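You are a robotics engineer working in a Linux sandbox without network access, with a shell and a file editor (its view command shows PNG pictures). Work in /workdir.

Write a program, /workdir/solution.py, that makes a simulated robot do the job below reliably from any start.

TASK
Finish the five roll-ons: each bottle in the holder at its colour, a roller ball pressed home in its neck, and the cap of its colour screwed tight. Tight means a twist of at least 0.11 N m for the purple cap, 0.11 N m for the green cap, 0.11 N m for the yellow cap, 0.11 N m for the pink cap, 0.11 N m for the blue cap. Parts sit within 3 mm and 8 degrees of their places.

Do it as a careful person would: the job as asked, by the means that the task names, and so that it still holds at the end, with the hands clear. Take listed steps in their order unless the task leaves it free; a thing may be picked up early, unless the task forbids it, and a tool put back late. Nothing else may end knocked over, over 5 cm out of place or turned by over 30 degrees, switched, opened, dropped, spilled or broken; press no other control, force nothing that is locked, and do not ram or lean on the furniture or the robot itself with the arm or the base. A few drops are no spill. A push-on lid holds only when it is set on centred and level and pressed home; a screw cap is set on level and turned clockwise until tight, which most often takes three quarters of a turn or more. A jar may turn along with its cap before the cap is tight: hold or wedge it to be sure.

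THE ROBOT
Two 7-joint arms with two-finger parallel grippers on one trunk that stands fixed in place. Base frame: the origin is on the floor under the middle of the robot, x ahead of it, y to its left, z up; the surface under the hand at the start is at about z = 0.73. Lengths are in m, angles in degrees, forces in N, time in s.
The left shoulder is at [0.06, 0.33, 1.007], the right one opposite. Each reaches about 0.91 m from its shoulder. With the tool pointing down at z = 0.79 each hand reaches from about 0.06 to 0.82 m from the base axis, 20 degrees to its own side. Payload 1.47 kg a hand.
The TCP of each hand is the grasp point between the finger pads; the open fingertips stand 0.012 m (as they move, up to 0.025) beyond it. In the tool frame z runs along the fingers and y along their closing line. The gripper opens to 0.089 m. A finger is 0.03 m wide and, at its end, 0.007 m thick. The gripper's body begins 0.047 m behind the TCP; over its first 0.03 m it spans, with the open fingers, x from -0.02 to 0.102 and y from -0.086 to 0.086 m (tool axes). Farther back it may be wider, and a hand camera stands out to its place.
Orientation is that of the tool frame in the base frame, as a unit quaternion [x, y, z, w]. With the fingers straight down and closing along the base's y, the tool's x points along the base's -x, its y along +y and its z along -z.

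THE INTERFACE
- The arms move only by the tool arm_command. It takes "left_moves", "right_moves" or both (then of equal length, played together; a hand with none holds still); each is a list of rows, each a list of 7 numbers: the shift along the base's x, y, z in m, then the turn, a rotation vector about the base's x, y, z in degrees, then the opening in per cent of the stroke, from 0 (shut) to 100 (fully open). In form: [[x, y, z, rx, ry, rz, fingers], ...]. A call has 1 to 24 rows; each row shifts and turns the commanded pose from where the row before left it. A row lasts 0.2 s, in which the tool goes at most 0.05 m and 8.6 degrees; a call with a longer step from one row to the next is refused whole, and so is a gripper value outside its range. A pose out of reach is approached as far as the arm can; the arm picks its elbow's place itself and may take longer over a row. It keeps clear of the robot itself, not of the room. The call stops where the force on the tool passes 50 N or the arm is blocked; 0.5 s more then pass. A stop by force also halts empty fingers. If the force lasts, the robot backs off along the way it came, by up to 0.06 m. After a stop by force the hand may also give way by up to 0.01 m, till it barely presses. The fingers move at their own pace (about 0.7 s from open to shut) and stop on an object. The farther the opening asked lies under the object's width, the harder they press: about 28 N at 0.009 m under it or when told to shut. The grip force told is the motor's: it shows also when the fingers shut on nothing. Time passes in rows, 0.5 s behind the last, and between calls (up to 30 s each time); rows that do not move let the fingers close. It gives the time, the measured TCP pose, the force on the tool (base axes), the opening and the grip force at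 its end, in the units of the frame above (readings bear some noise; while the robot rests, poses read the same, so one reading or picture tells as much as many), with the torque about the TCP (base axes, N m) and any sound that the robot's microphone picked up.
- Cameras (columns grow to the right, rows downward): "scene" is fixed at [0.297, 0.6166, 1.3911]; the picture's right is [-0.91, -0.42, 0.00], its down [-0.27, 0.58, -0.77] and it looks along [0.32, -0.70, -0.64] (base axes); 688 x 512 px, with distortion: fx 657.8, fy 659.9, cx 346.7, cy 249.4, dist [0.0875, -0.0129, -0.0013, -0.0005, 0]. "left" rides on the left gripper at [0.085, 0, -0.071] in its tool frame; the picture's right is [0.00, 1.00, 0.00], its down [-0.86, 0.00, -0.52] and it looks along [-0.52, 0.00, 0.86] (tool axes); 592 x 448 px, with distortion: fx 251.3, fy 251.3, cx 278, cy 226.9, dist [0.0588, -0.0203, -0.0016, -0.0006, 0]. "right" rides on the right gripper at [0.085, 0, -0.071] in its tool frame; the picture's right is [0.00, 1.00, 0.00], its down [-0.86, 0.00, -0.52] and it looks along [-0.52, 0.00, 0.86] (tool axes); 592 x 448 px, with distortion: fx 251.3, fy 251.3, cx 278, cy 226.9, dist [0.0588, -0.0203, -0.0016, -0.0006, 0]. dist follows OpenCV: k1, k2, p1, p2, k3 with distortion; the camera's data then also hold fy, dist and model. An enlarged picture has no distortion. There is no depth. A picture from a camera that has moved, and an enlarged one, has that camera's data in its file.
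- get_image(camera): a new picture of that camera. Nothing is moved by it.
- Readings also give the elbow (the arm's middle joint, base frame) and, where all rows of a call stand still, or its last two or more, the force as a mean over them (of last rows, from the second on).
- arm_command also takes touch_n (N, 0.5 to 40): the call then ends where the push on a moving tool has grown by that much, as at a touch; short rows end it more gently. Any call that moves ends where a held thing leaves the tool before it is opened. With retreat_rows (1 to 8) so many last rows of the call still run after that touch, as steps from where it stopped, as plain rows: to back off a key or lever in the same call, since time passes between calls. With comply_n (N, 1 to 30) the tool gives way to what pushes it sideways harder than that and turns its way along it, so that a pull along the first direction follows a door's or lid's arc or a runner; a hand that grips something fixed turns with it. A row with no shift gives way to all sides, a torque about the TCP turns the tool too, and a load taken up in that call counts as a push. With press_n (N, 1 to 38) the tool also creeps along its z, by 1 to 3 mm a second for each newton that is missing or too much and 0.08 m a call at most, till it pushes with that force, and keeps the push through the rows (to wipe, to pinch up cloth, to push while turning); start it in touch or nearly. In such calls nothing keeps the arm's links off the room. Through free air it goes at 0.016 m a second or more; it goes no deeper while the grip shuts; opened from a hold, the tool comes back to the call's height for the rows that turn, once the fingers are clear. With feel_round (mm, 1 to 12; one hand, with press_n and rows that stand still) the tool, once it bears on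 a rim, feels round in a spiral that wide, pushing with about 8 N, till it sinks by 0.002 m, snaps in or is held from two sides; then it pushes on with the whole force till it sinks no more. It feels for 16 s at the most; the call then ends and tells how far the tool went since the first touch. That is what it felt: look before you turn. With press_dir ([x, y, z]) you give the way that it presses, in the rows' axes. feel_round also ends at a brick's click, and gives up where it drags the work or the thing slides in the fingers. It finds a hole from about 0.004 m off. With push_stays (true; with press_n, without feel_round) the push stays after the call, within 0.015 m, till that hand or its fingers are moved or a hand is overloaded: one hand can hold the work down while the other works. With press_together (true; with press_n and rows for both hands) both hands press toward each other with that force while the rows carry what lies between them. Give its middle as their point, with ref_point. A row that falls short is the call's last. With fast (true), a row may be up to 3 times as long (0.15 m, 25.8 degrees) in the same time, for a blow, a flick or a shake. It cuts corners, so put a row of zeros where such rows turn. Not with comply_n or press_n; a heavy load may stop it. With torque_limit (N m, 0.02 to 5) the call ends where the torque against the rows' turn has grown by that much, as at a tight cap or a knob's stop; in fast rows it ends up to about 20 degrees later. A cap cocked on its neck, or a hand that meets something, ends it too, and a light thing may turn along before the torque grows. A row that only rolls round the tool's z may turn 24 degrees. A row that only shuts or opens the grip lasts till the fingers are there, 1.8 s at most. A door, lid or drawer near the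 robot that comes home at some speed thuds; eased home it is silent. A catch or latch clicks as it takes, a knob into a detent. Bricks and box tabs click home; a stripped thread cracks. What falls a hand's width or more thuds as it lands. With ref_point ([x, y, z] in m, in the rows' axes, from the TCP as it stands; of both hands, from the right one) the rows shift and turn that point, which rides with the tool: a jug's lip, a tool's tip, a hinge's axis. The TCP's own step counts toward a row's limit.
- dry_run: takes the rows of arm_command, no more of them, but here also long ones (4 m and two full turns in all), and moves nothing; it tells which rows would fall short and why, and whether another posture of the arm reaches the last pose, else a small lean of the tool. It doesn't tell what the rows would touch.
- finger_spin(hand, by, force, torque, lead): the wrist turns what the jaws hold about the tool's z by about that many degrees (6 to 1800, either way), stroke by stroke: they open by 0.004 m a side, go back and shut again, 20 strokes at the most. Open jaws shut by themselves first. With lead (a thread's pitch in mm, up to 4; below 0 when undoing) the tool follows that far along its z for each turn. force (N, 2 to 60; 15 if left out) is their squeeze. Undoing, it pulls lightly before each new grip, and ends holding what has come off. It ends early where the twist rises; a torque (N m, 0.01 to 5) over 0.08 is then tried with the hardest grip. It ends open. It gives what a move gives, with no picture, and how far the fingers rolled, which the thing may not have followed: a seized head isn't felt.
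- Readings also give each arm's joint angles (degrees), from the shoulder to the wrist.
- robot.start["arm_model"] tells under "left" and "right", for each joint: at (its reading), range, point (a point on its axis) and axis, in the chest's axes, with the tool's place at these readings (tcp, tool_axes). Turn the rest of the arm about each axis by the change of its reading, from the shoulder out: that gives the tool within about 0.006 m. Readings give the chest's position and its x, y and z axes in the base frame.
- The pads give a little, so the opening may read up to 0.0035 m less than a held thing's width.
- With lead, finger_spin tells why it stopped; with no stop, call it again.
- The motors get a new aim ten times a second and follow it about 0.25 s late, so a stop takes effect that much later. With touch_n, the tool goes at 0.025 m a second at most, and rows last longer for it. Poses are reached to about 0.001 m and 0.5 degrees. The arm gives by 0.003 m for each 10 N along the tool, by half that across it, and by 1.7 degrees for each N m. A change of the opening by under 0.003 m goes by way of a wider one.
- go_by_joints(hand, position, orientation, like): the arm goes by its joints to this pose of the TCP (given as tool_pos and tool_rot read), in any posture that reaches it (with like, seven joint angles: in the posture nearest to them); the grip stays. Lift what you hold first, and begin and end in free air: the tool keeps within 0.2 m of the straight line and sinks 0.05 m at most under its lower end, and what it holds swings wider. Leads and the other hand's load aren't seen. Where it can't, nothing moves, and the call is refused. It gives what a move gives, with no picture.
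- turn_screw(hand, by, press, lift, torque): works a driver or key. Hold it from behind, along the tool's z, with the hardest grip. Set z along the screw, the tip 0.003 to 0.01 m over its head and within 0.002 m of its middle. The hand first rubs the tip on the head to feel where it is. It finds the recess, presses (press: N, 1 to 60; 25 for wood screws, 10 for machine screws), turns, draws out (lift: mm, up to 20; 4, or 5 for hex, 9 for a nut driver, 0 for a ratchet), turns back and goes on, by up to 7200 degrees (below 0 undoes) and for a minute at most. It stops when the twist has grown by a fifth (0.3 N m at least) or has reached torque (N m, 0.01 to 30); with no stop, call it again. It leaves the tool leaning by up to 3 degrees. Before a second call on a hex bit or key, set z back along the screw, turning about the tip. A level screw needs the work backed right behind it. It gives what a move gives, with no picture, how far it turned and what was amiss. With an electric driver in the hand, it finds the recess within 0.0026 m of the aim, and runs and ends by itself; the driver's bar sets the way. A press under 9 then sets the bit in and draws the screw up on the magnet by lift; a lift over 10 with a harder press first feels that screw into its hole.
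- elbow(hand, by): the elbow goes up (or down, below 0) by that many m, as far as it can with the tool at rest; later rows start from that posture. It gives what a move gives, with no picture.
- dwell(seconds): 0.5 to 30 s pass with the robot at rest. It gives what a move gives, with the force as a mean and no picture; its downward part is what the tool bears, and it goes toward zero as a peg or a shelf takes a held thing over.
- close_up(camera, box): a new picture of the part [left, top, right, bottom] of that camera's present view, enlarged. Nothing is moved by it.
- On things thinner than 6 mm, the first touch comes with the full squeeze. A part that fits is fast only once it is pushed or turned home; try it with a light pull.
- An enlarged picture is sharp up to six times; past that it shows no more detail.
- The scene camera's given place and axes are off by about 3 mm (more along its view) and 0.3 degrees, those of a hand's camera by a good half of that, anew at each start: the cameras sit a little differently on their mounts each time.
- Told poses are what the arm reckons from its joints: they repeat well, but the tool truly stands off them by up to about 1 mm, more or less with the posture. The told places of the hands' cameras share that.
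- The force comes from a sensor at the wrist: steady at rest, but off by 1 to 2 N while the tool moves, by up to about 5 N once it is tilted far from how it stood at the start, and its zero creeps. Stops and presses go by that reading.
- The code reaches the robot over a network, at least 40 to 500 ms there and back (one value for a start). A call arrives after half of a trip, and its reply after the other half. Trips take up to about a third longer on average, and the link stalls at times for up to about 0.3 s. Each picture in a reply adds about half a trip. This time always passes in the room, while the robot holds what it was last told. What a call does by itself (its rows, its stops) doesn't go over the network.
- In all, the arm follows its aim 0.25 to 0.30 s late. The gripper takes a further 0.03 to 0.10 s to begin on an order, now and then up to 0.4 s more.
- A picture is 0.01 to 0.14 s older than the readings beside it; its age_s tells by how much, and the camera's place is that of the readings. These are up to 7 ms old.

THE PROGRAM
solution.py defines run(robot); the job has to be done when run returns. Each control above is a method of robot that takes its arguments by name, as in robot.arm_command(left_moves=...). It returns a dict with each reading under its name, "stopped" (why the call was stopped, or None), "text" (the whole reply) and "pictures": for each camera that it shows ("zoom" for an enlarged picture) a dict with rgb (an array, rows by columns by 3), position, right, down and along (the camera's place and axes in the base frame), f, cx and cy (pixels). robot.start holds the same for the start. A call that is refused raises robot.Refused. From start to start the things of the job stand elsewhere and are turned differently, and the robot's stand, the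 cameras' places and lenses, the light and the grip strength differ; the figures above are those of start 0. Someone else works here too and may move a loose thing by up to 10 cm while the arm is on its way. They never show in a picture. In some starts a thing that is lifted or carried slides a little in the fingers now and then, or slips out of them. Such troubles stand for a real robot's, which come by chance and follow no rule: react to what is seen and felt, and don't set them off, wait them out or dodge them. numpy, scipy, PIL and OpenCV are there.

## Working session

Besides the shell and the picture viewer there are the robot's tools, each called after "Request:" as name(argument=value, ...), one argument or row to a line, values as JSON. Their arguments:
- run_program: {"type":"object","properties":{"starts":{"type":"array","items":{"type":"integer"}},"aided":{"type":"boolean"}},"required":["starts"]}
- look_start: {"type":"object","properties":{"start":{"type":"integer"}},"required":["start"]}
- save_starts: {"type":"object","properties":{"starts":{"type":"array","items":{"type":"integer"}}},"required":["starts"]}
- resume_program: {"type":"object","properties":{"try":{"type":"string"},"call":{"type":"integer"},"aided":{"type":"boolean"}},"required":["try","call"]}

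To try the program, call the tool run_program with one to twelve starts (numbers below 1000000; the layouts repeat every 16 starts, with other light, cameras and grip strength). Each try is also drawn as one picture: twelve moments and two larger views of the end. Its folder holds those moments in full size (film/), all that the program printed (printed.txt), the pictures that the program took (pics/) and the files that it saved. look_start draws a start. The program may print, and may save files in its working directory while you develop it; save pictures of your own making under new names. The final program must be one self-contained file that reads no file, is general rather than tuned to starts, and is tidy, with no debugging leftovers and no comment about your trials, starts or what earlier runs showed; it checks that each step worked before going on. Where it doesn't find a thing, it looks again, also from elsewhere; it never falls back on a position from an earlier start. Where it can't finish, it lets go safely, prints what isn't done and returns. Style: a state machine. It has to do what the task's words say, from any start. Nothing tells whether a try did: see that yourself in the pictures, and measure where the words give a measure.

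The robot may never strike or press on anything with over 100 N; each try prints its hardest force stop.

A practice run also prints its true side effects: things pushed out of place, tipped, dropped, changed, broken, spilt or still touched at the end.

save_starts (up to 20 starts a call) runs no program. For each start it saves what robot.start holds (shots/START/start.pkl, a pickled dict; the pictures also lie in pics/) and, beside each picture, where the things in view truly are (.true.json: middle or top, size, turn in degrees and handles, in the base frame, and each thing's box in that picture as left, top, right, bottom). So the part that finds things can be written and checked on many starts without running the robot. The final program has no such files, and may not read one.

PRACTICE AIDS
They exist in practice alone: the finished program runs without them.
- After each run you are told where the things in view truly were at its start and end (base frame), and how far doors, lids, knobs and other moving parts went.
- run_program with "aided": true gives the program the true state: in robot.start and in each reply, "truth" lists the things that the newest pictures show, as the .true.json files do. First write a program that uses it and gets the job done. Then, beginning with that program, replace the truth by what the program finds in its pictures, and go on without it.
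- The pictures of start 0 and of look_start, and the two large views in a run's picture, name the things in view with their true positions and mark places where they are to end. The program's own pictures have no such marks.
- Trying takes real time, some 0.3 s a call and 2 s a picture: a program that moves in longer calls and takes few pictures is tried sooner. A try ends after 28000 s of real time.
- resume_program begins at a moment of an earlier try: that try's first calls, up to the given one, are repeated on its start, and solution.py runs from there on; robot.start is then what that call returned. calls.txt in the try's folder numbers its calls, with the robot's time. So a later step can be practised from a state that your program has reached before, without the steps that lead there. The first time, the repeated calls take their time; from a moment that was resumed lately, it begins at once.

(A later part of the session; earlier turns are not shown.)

```bash
cd /workdir; cat dev/s8_*.py; cat dev/devlog.py; cat dev/tape.py
```

```text
# ---------------------------------------------------------------------------- the job

SURVEY = ((0.46, 0.34, 10), (0.68, 0.34, 22), (0.68, 0.11, 22), (0.46, 0.11, 10))  # x, y to its side, tilt
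ELSEWHERE = ((0, 0), (-0.05, 0.06), (-0.03, -0.07))  # shifts for looking again
PUSH = {"bottle": 6, "ball": 17, "cap": 5}  # the force that tells that a part has gone in
SEATED_WITHIN = {"bottle": 0.004, "ball": 0.007, "cap": 0.009}  # of its height at home, when it is let go
CLOSE_MATCH = {"bottle": 0.3, "ball": 0.65, "cap": 0.55}
PRESS_FORCE = 30
TWIST, THREAD_PITCH = 0.2, 2.5
PATIENCE = 10  # setbacks with one roll-on before it is given up


class Job:
    """The state machine. Each state is a method that does one step and returns the next state."""

    def __init__(self, robot):
        self.robot = robot
        self.arms = {hand: Arm(robot, hand) for hand in HANDS}
        self.arm = self.arms["right"]  # the one at work; the other is parked
        self.scene = Scene()
        self.plan = None
        self.colour = None  # of the roll-on being worked on
        self.top = None  # its top part, as last seen
        self.tight = set()
        self.unchecked = []  # colours whose stacks are to be looked at
        self.inspected = False
        self.setbacks = Counter()
        self.surveys = 0
        self.stale = 0  # surveys in a row that were made for a change in the surroundings

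    def run(self):
        state = self.survey
        while state:
            try:
                state = state()
            except (Trouble, self.robot.Refused) as trouble:
                print(f"{state.__name__}: {trouble}")
                self.setbacks[self.colour] += 1
                hopeless = self.setbacks[None] > PATIENCE or self.setbacks.total() > 4 * PATIENCE
                state = None if state == self.finish else self.finish if hopeless else self.recover
        for colour in COLOURS:
            if colour not in self.tight:
                missing = [*KINDS[self.scene.filled[colour]:], "tightening"]
                print(f"Not done: the {colour} roll-on ({', '.join(missing)}).")
        print(f"{len(self.tight)} of {len(COLOURS)} roll-ons are finished.")

    # ---- moving about

    def raised(self, pose):
        """The pose, lifted to travelling height if it is lower."""
        held = self.arm.held
        cruising = pose.cruising(WIDTH[held.kind] if held else self.arm.opening, held)
        return max(pose, cruising, key=lambda option: option.p[2])

    def rise(self):
        above = self.raised(self.arm.pose)
        if above.p[2] > self.arm.pose.p[2] + 0.002:
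            self.arm.move(above, step=0.02)

    def travel(self, goal):
        """Goes over the parts to the pose, drawing back from tall things where it must."""
        self.rise()
        arm = self.arm
        goal, paths = self.raised(goal.unwound(arm.hand)), []
        for back in (0, 0.06, 0.12, 0.2):
            shift = np.array([-back, 0, back / 3])
            stops = [arm.pose, *([arm.pose.shifted(shift), goal.shifted(shift)] if back else []), goal]
            path = [self.raised(pose) for start, end in itertools.pairwise(stops)
                    for pose in start.steps(end, 0.035)]
            paths.append((min(self.scene.overhead.clearance(pose, 0.05) for pose in path) - back / 50, path))
            if paths[-1][0] > 0.005:
                break
        arm.move(*max(paths, key=lambda option: option[0])[1])

    def park(self):
        self.travel(Pose(np.array([0.3, 0.45 * SIDE[self.arm.hand], 1.0]), 0, 0))

    def use(self, hand):
        if hand != self.arm.hand:
            self.park()
            self.arm = self.arms[hand]

    def let_go(self):
        arm = self.arm
        arm.grip(round(WIDTH[arm.held.kind] + RELEASE_SPARE, 4))
        arm.held = None

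    def mind_load(self):
        if not self.arm.holds(self.arm.held.kind):
            lost, self.arm.held = self.arm.held, None
            raise Trouble(f"the {lost} is no longer in the fingers")

    # ---- states

    def survey(self):
        """Looks over the whole table with both hands."""
        shift = ELSEWHERE[self.surveys % len(ELSEWHERE)]
        self.surveys += 1
        views = []
        for hand in sorted(HANDS, key=lambda hand: (hand == self.arm.hand) == (self.surveys == 1)):
            self.use(hand)
            arm, own = self.arm, []
            for x, y, tilt in SURVEY:
                self.travel(Pose(np.array([x + shift[0], (y + shift[1]) * SIDE[hand], 1.0]), 0, tilt))
                if not arm.calibrated:
                    arm.calibrate()
                if arm.opening:
                    arm.grip(0)
                own.append(arm.look())
            arm.table_rgb = table_colour(own)
            for view in own:
                view.table_rgb = arm.table_rgb
            views += own
        self.scene.survey(views)
        return self.choose

    def choose(self):
        """Picks the next step: all the bottles first, then the balls, then the caps."""
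        scene = self.scene
        alive = [colour for colour in COLOURS if self.setbacks[colour] < PATIENCE]
        self.unchecked = [colour for colour in self.unchecked if colour in alive]
        if self.unchecked:
            self.colour = self.unchecked[0]
            return self.check
        level = min((scene.filled[colour] for colour in alive), default=len(KINDS))
        if level == len(KINDS):
            return self.finish if self.inspected else self.inspect
        colours = [colour for colour in alive if scene.filled[colour] == level]
        parts = [part for part in scene.loose if part.kind == KINDS[level] and part.colour in (None, *colours)]
        self.colour = colours[0]
        if not parts:
            self.setbacks[self.colour] += 1
            raise Trouble(f"no {KINDS[level]} for the {self.colour} roll-on is to be seen")
        plans = scene.plans(parts, colours)
        if not plans:
            neighbours = [other for other in scene.loose
                          if any(gap(other.middle, part.middle) < 0.07 for part in parts)]
            plans = [plan for part in neighbours if part.upright for plan in scene.relay_plans(part)]
            self.setbacks[self.colour] += 1
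        if not plans:
            scene.barred.clear()
            raise Trouble(f"there is no way to take the {parts[0]}")
        self.plan = min(plans, key=lambda plan: plan.cost + 0.5 * (plan.hand != self.arm.hand))
        self.colour = self.plan.colour or self.plan.part.colour or self.colour
        return self.approach

    def approach(self):
        """Goes over the part and looks at it closely."""
        scene, plan = self.scene, self.plan
        self.use(plan.hand)
        arm = self.arm
        arm.opening = plan.opening
        way = []
        for pose in (plan.grip.unwound(arm.hand), plan.release.unwound(arm.hand)):
            way += [self.raised(pose), pose, self.raised(pose)]
            if not arm.reaches(*way):
                scene.barred.append((arm.hand, pose))
                return self.choose
        self.travel(plan.grip)
        views = arm.examine(plan.part.middle, LENGTH[plan.part.kind] / 2 + 0.02)
        part = scene.refit(plan.part, views)
        if part.score < CLOSE_MATCH[part.kind] or (part.kind == "ball" and not shiny_top(part, views[1])):
            if part.kind == "ball" and part.score > GOOD_MATCH["ball"]:
                scene.not_balls.append(part.middle)
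            raise Trouble(f"the {part} is not where it was")
        scene.loose[scene.loose.index(plan.part)] = part
        if self.stale < 2 and scene.changed(views[0], part.middle):
            self.stale += 1
            return self.survey
        self.stale = 0

        grips = upright_grips(part, plan.grip.tilt) if part.upright else [righting_grip(part), *moving_grips(part)]
        grips = [grip for grip in grips if grip.near(plan.grip, 0.012, 14)]
        grip = min(grips, key=lambda grip: np.linalg.norm(grip.p - plan.grip.p), default=None)
        if grip is None or scene.room(part).clearance(grip, WIDTH[part.kind], plan.opening) < 0:
            self.setbacks[self.colour] += 0.5
            return self.choose
        plan.part, plan.grip = part, grip.unwound(arm.hand)
        return self.grasp

    def grasp(self):
        """Comes down around the part, shuts the fingers and lifts it."""
        arm, plan = self.arm, self.plan
        arm.move(self.raised(plan.grip))
        if arm.creep(plan.grip, touch=5):
            self.scene.barred.append((arm.hand, plan.grip))
            raise Trouble(f"the fingers touched something on their way to the {plan.part}")
        arm.grip(0)
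        if not arm.holds(plan.part.kind):
            arm.grip(plan.opening)
            raise Trouble(f"the fingers did not shut on the {plan.part}")
        arm.held = arm.pose.take(plan.part)
        arm.held.p[1] -= arm.held.middle[1]
        arm.held.sunk = 0.0
        self.scene.loose.remove(plan.part)
        self.rise()
        self.mind_load()
        return self.carry

    def carry(self):
        self.travel(self.plan.release)
        self.mind_load()
        return self.align if self.plan.colour else self.set_down

    def align(self):
        """Brings the part just over its seat, looking at both till they are in line."""
        arm, scene, colour = self.arm, self.scene, self.colour
        kind = arm.held.kind
        for _ in range(5):
            seat = scene.seat(kind, colour)
            rim = seat.p + UP * (RIM[kind] - HOME[kind])
            views = arm.examine((rim + arm.load[0].middle) / 2, np.linalg.norm(rim - arm.load[0].middle) / 2 + 0.02)
            self.mind_load()
            arm.refit_held(views)
            scene.refit_holder(views, arm.load)
            seat = scene.seat(kind, colour)
            if kind != "bottle":
                seat.p[:2] = scene.refit_seated(KINDS[KINDS.index(kind) - 1], colour, views, arm.load).p[:2]
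            yaw = arm.pose.yaw + (wrap(seat.yaw - arm.pose.yaw, 90) if kind == "bottle" else 0)
            self.plan.release = placing(arm.held, seat.p, yaw, self.tilt())
            ready = self.plan.release.shifted(UP * (RIM[kind] - HOME[kind] + 0.02))
            in_line = gap(ready.p, arm.pose.p) < 0.002 and ready.near(arm.pose, 0.02, 6)
            if in_line:
                return self.seat
            arm.move(Pose(np.r_[ready.p[:2], max(ready.p[2], arm.pose.p[2])], ready.yaw, ready.tilt), ready, step=0.02)
        raise Trouble(f"the {arm.held} does not come in line with its seat")

    def tilt(self):
        """The tool's tilt that has the held part upright; small errors are left to the part."""
        tilt = standing_tilt(self.arm.held)
        return tilt if abs(tilt - self.arm.pose.tilt) > 2.5 else self.arm.pose.tilt

    def seat(self):
        """Lowers the part till it bears, and lets it go if it has gone in."""
        arm, home, kind = self.arm, self.plan.release, self.arm.held.kind
        entry = RIM[kind] - HOME[kind] if kind != "cap" else 0.017
        arm.move(Pose(np.r_[home.p[:2], arm.pose.p[2]], home.yaw, home.tilt))
        if not arm.creep(home.shifted(UP * (entry + 0.003)), touch=5):
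            arm.creep(home.shifted(-UP * (0.004 + PUSH[kind] / 1000)), touch=PUSH[kind], step=0.001)
        self.mind_load()
        if arm.pose.p[2] - home.p[2] > SEATED_WITHIN[kind]:
            self.rise()
            self.setbacks[self.colour] += 1
            if self.setbacks[self.colour] % 3 < 1:
                raise Trouble(f"the {arm.held} does not go in")
            return self.align
        self.let_go()
        self.scene.filled[self.colour] += 1
        self.unchecked.append(self.colour)
        self.rise()
        return self.choose

    def set_down(self):
        """Sets the held part on the table, upright if it was taken for that."""
        arm, release = self.arm, self.plan.release
        arm.refit_held(arm.examine(arm.load[0].middle, LENGTH[arm.held.kind] / 2 + 0.015))
        self.mind_load()
        part = arm.load[0]
        place = np.r_[release.hold(arm.held).middle[:2], TABLE]
        down = placing(arm.held, place, arm.pose.yaw, arm.pose.tilt if part.lying else self.tilt())
        arm.move(self.raised(down))
        if not arm.creep(down.shifted(UP * 0.005), touch=5):
            arm.creep(down.shifted(-UP * 0.008), touch=3, step=0.0007)
        part = arm.load[0]
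        self.let_go()
        self.scene.loose.append(resting(part.kind, part.colour, part.middle, TABLE, part.yaw,
                                        LYING_PITCH[part.kind] if part.lying else 0))
        self.rise()
        return self.choose

    def check(self):
        """Looks at the top part of a stack and sees what it still needs."""
        scene, colour = self.scene, self.colour
        kind = KINDS[scene.filled[colour] - 1]
        hand, pose = scene.over(colour, self.arm)
        self.use(hand)
        self.arm.opening = 0.04
        self.travel(pose)
        views = self.arm.examine(scene.seat(kind, colour).middle, LENGTH[kind] / 2 + 0.02)
        scene.refit_holder(views)
        self.top = scene.refit_seated(kind, colour, views, rise=0.005)
        if self.top.score < CLOSE_MATCH[kind]:
            scene.filled[colour] -= 1
            self.tight.discard(colour)
            self.unchecked = [other for other in self.unchecked if scene.filled[other]]
            raise Trouble(f"the {self.top} is not in its seat")
        proud = self.top.p[2] - scene.seat(kind, colour).p[2] > 0.002
        if kind == "cap" and colour not in self.tight:
            return self.screw
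        if proud:
            self.setbacks[colour] += 1
            return self.unscrew if kind == "cap" else self.press
        self.unchecked.remove(colour)
        return self.choose

    def press(self):
        """Pushes the top part home with the shut fingertips."""
        arm = self.arm
        arm.grip(0)
        touch = pinching(self.top.world((0, 0, LENGTH[self.top.kind])), arm.pose.yaw, 0, 0)
        arm.move(self.raised(touch))
        if not arm.creep(touch.shifted(UP * 0.003), touch=5):
            arm.creep(touch.shifted(-UP * 0.04), touch=PRESS_FORCE, step=0.001)
        self.rise()
        return self.choose

    def straddle(self):
        """Brings the open fingers down around the cap."""
        arm = self.arm
        grip = pinching(self.top.world((0, 0, GRIP_AT["cap"])), arm.pose.yaw, 0, WIDTH["cap"])
        arm.move(self.raised(grip))
        if arm.creep(grip, touch=5):
            raise Trouble(f"the fingers touched something on their way to the {self.top}")

    def screw(self):
        """Turns the cap till the twist has risen well above what is asked."""
        self.straddle()
        for _ in range(2):
            self.arm.spin(1080, force=15, torque=TWIST, lead=THREAD_PITCH)
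            if self.arm.stopped:
                break
        tight = "rose to the torque" in (self.arm.stopped or "")
        self.rise()
        if not tight:
            self.setbacks[self.colour] += 1
            raise Trouble(f"the {self.top} does not get tight")
        self.tight.add(self.colour)
        return self.check

    def unscrew(self):
        """Backs off a cap that has jammed too high, so that it can settle level."""
        self.tight.discard(self.colour)
        self.straddle()
        self.arm.spin(-480, force=30, lead=-THREAD_PITCH)
        self.arm.grip(0.04)
        self.rise()
        return self.choose

    def inspect(self):
        """Has every roll-on looked at once more."""
        self.inspected = True
        self.unchecked = [colour for colour in COLOURS if self.scene.filled[colour]]
        return self.choose

    def empty_hand(self):
        """Sets a held part down on a free spot."""
        arm = self.arm
        if arm.held and not arm.holds(arm.held.kind):
            arm.held = None
        if arm.held:
            room = self.scene.room()
            poses = [placing(arm.held, spot, yaw, arm.pose.tilt)
                     for spot in room.free_spots() for yaw in range(0, 360, 30)]
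            self.plan.release = self.scene.easiest(room, arm.hand, poses, arm.held.kind, RELEASE_SPARE)[1] or self.plan.grip
            self.travel(self.plan.release)
            self.set_down()

    def recover(self):
        self.empty_hand()
        self.rise()
        return self.survey

    def finish(self):
        self.empty_hand()
        self.park()


def run(robot):
    Job(robot).run()


# ======================================================================= development only
import pickle, time, traceback, builtins
np.set_printoptions(precision=4, suppress=True, linewidth=200)
_D = dict(truth=None, t=0.0, n=0, log=None)


def LOG(*a):
    print(f"[{_D['n']:4d} {_D['t']:6.1f}]", *a, file=_D['log'], flush=True)


class Tape:
    def __init__(s, robot):
        s.r, s.start, s.Refused = robot, robot.start, robot.Refused
        s.f = open('tape.pkl', 'wb')
        s.dump('start', {}, robot.start)

    def dump(s, name, kw, o):
        d = dict(o)
        if d.get('pictures'):
            d['pictures'] = {k: {**v, 'rgb': cv2.imencode('.png', np.asarray(v['rgb']))[1]} for k, v in d['pictures'].items()}
        pickle.dump((name, kw, d), s.f); s.f.flush()
        if o.get('truth'): _D['truth'] = o['truth']
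        _D['t'] = o.get('t', _D['t'])

    def __getattr__(s, name):
        def call(**kw):
            o = getattr(s.r, name)(**kw)
            _D['n'] += 1
            s.dump(name, kw, o)
            extra = [l for l in o['text'].split('\n') if l.startswith(('heard', 'fingers', 'strokes'))]
            if name == 'dry_run' and 'short' in o['text']: LOG('    dry', o['text'][:300].replace('\n', ' '))
            if o.get('stopped') or extra or 'touch_n' in kw:
                h = kw.get('hand') or ('left' if 'left_moves' in kw else 'right')
                LOG('   ', name, kw.get('touch_n', ''), (o.get('stopped') or '')[:90], extra, o.get(h + '_tool_pos'), o.get(h + '_force'), o.get(h + '_grip_width'))
            return o
        return call


def VS(th):
    s = f"{th} {th.middle} yaw {th.yaw:.0f} tilt {np.degrees(np.arccos(np.clip(th.axis[2], -1, 1))):.1f} score {th.score:.2f}" if th.kind != 'holder' else f"holder {th.p} yaw {th.yaw:.1f} score {th.score:.2f}"
    if _D['truth']:
        name = 'bottle holder' if th.kind == 'holder' else str(th)
        c = th.middle + (UP * 0.016 if th.kind == 'holder' else 0)
        T = [t for t in _D['truth'] if t['name'] == name]
        if T:
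            t = min(T, key=lambda t: np.linalg.norm(np.array(t['centre']) - c))
            s += f" | err {np.round((c - t['centre']) * 1000, 1)} true yaw {t['yaw']:.0f} tilt {t['tilt']}"
    return s


def _wrap(cls, name, after):
    f = getattr(cls, name)
    def g(self, *a, **k):
        r = f(self, *a, **k)
        after(self, r, *a)
        return r
    g.__name__ = name
    setattr(cls, name, g)


def _state(name):
    f = getattr(Job, name)
    def g(self):
        if name != 'choose': LOG(name.upper(), self.colour, self.arm.hand)
        try:
            r = f(self)
        except Exception as e:
            LOG('  !!', type(e).__name__, e)
            raise
        if name == 'choose' and r == self.approach:
            p = self.plan
            LOG(f"PLAN {p.part} {p.hand} cost {p.cost:.1f} grip {p.grip.p} {p.grip.yaw:.0f}/{p.grip.tilt:.0f} open {p.opening} -> {p.colour} {p.release.p} {p.release.yaw:.0f}/{p.release.tilt:.0f}")
        return r
    g.__name__ = name
    setattr(Job, name, g)


for _n in 'survey choose approach grasp carry align seat set_down check press screw unscrew inspect recover finish'.split():
    _state(_n)
_wrap(Scene, 'survey', lambda s, r, *a: [LOG('    ', VS(t)) for t in [s.holder] + s.loose])
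_wrap(Scene, 'refit', lambda s, r, *a: LOG('    refit', VS(r)))
_wrap(Scene, 'refit_holder', lambda s, r, *a: LOG('    ', VS(s.holder)))
_wrap(Scene, 'refit_seated', lambda s, r, *a: LOG('    seated', VS(r), 'off', np.round((r.p - s.seat(a[0], a[1]).p) * 1000, 1)))
_wrap(Arm, 'refit_held', lambda s, r, *a: LOG('    held', VS(s.load[0]), 'in hand', np.round(s.held.middle * 1000, 1), 'w', s.width))
_wrap(Arm, 'calibrate', lambda s, r: LOG('    camera', s.hand, s.calibrated, np.round((s.camera_at - CAMERA_AT) * 1000, 1)))
_let_go = Job.let_go
def _lg(self):
    LOG('    let go', np.round((self.arm.pose.p - self.plan.release.p) * 1000, 1), 'w', self.arm.width)
    _let_go(self)
Job.let_go = _lg


def run(robot):
    _D['log'] = open('dev.txt', 'w')
    t0 = time.process_time()
    try:
        Job(Tape(robot)).run()
    except Exception:
        traceback.print_exc(); LOG(traceback.format_exc())
    LOG('END cpu', round(time.process_time() - t0))
import pickle,sys,numpy as np,cv2,glob,re
sys.path.insert(0,'/workdir'); sys.path.insert(0,'/workdir/dev')
from sol import *
from data import bgr,classes,draw,showmap,mont
np.set_printoptions(precision=4,suppress=True,linewidth=200)
def tape(run):
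    L=[]
    with open(f'/workdir/runs/{run}/tape.pkl','rb') as f:
        while True:
            try: L.append(pickle.load(f))
            except (EOFError,pickle.UnpicklingError): break
    return L
def dec(o):
    o=dict(o)
    if o.get('pictures'): o['pictures']={k:{**v,'rgb':cv2.imdecode(v['rgb'],1)} for k,v in o['pictures'].items()}
    return o
class Rec:
    """Offline access to a tape: arms as they were at any call."""
    Refused=ValueError
    def __init__(s,run):
        s.L=tape(run); s.start=dec(s.L[0][2]); s.arms={h:Arm(s,h) for h in HANDS}; s.run=run
        s.log=open(f'/workdir/runs/{run}/dev.txt').read().split('\n')
        for h in HANDS:
            pics=[i for i,(n,k,o) in enumerate(s.L) if n=='get_image' and k['camera']==h][:5]
            zoom=[i for i,(n,k,o) in enumerate(s.L) if n=='close_up' and k['camera']==h][0]
            a=s.arms[h]; a.table_rgb=table_colour([s.view(i) for i in pics[1:]])
            v=s.view(zoom,False); e,sc=camera_error(v,a.pose.p,v.axes.T@CAMERA_AXES); a.camera_at=CAMERA_AT+e
    def arm(s,i,h=None):
        h=h or s.L[i][1]['camera']; a=s.arms[h]
        while h+'_tool_pos' not in s.L[i][2]: i-=1
        a.read(s.L[i][2]); return a
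    def view(s,i,masked=True):
        n,k,o=s.L[i]; a=s.arm(i); return a.view(dec(o)['pictures']['zoom' if n=='close_up' else a.hand],masked)
    def truth(s,i):
        while not s.L[i][2].get('truth'): i-=1
        return s.L[i][2]['truth']
    def true(s,i,name,near=None):
        T=[t for t in s.truth(i) if t['name']==name]
        return T[0] if near is None else min(T,key=lambda t:np.linalg.norm(np.array(t['centre'])-near))
    def calls(s,a,b):
        for i in range(a,b+1):
            n,k,o=s.L[i]; h=k.get('hand') or k.get('camera') or ('left' if 'left_moves' in k else 'right')
            rows=np.array(k.get(h+'_moves',[[0]*7]))
            print(i,n,h[0],len(rows),rows.sum(0)[:6].round(3),round(rows[-1][6]),{a:b for a,b in k.items() if 'moves' not in a and a not in('hand','camera')},o.get(h+'_tool_pos',''),o.get(h+'_joint angles',''),o.get(h+'_grip_width',''),(o.get('stopped') or '')[:70],[l[:260] for l in o['text'].split('\n') if not l.startswith(('t:','left_','right_','chest','stopped')) and l] if n in('arm_command','dry_run','finger_spin') else '')
def events(r):
    """(type, call, kind, colour, logged middle, yaw, tilt)"""
    out=[]
    for l in r.log:
        m=re.match(r'\[ *(\d+) +[\d.]+\] +(refit|held|seated) (\w+) (\w+) \[([^\]]*)\] yaw (\S+) tilt (\S+)',l)
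        if m: out.append((m[2],int(m[1]),m[4],None if m[4]=='ball' else m[3],np.array(m[5].split(),float),float(m[6]),float(m[7])))
    return out
def grasps(r):
    """for each pick: approach call, grip call, held calls"""
    E=events(r); out=[]
    for k,e in enumerate(E):
        if e[0]=='refit':
            H=[]
            for f in E[k+1:]:
                if f[0]=='refit': break
                if f[0]=='held': H.append(f[1])
            if H:
                h=r.L[e[1]][1]['camera']
                g=[i for i in range(e[1],H[0]) if r.L[i][0]=='arm_command' and h+'_moves' in r.L[i][1] and r.L[i][1][h+'_moves'][0][6]==0][0]
                out.append((e,h,g,H))
    return out
if __name__=='__main__':
    Rec(sys.argv[1]).calls(int(sys.argv[2]),int(sys.argv[3]))
```

```bash
cd /workdir; ls runs/009_start2; wc -l runs/009_*/dev.txt
```

```text
calls.txt
dev.txt
film
film.png
pics
printed.txt
solution.py
tape.pkl
   442 runs/009_start0/dev.txt
   345 runs/009_start2/dev.txt
   660 runs/009_start6/dev.txt
  1447 total
```

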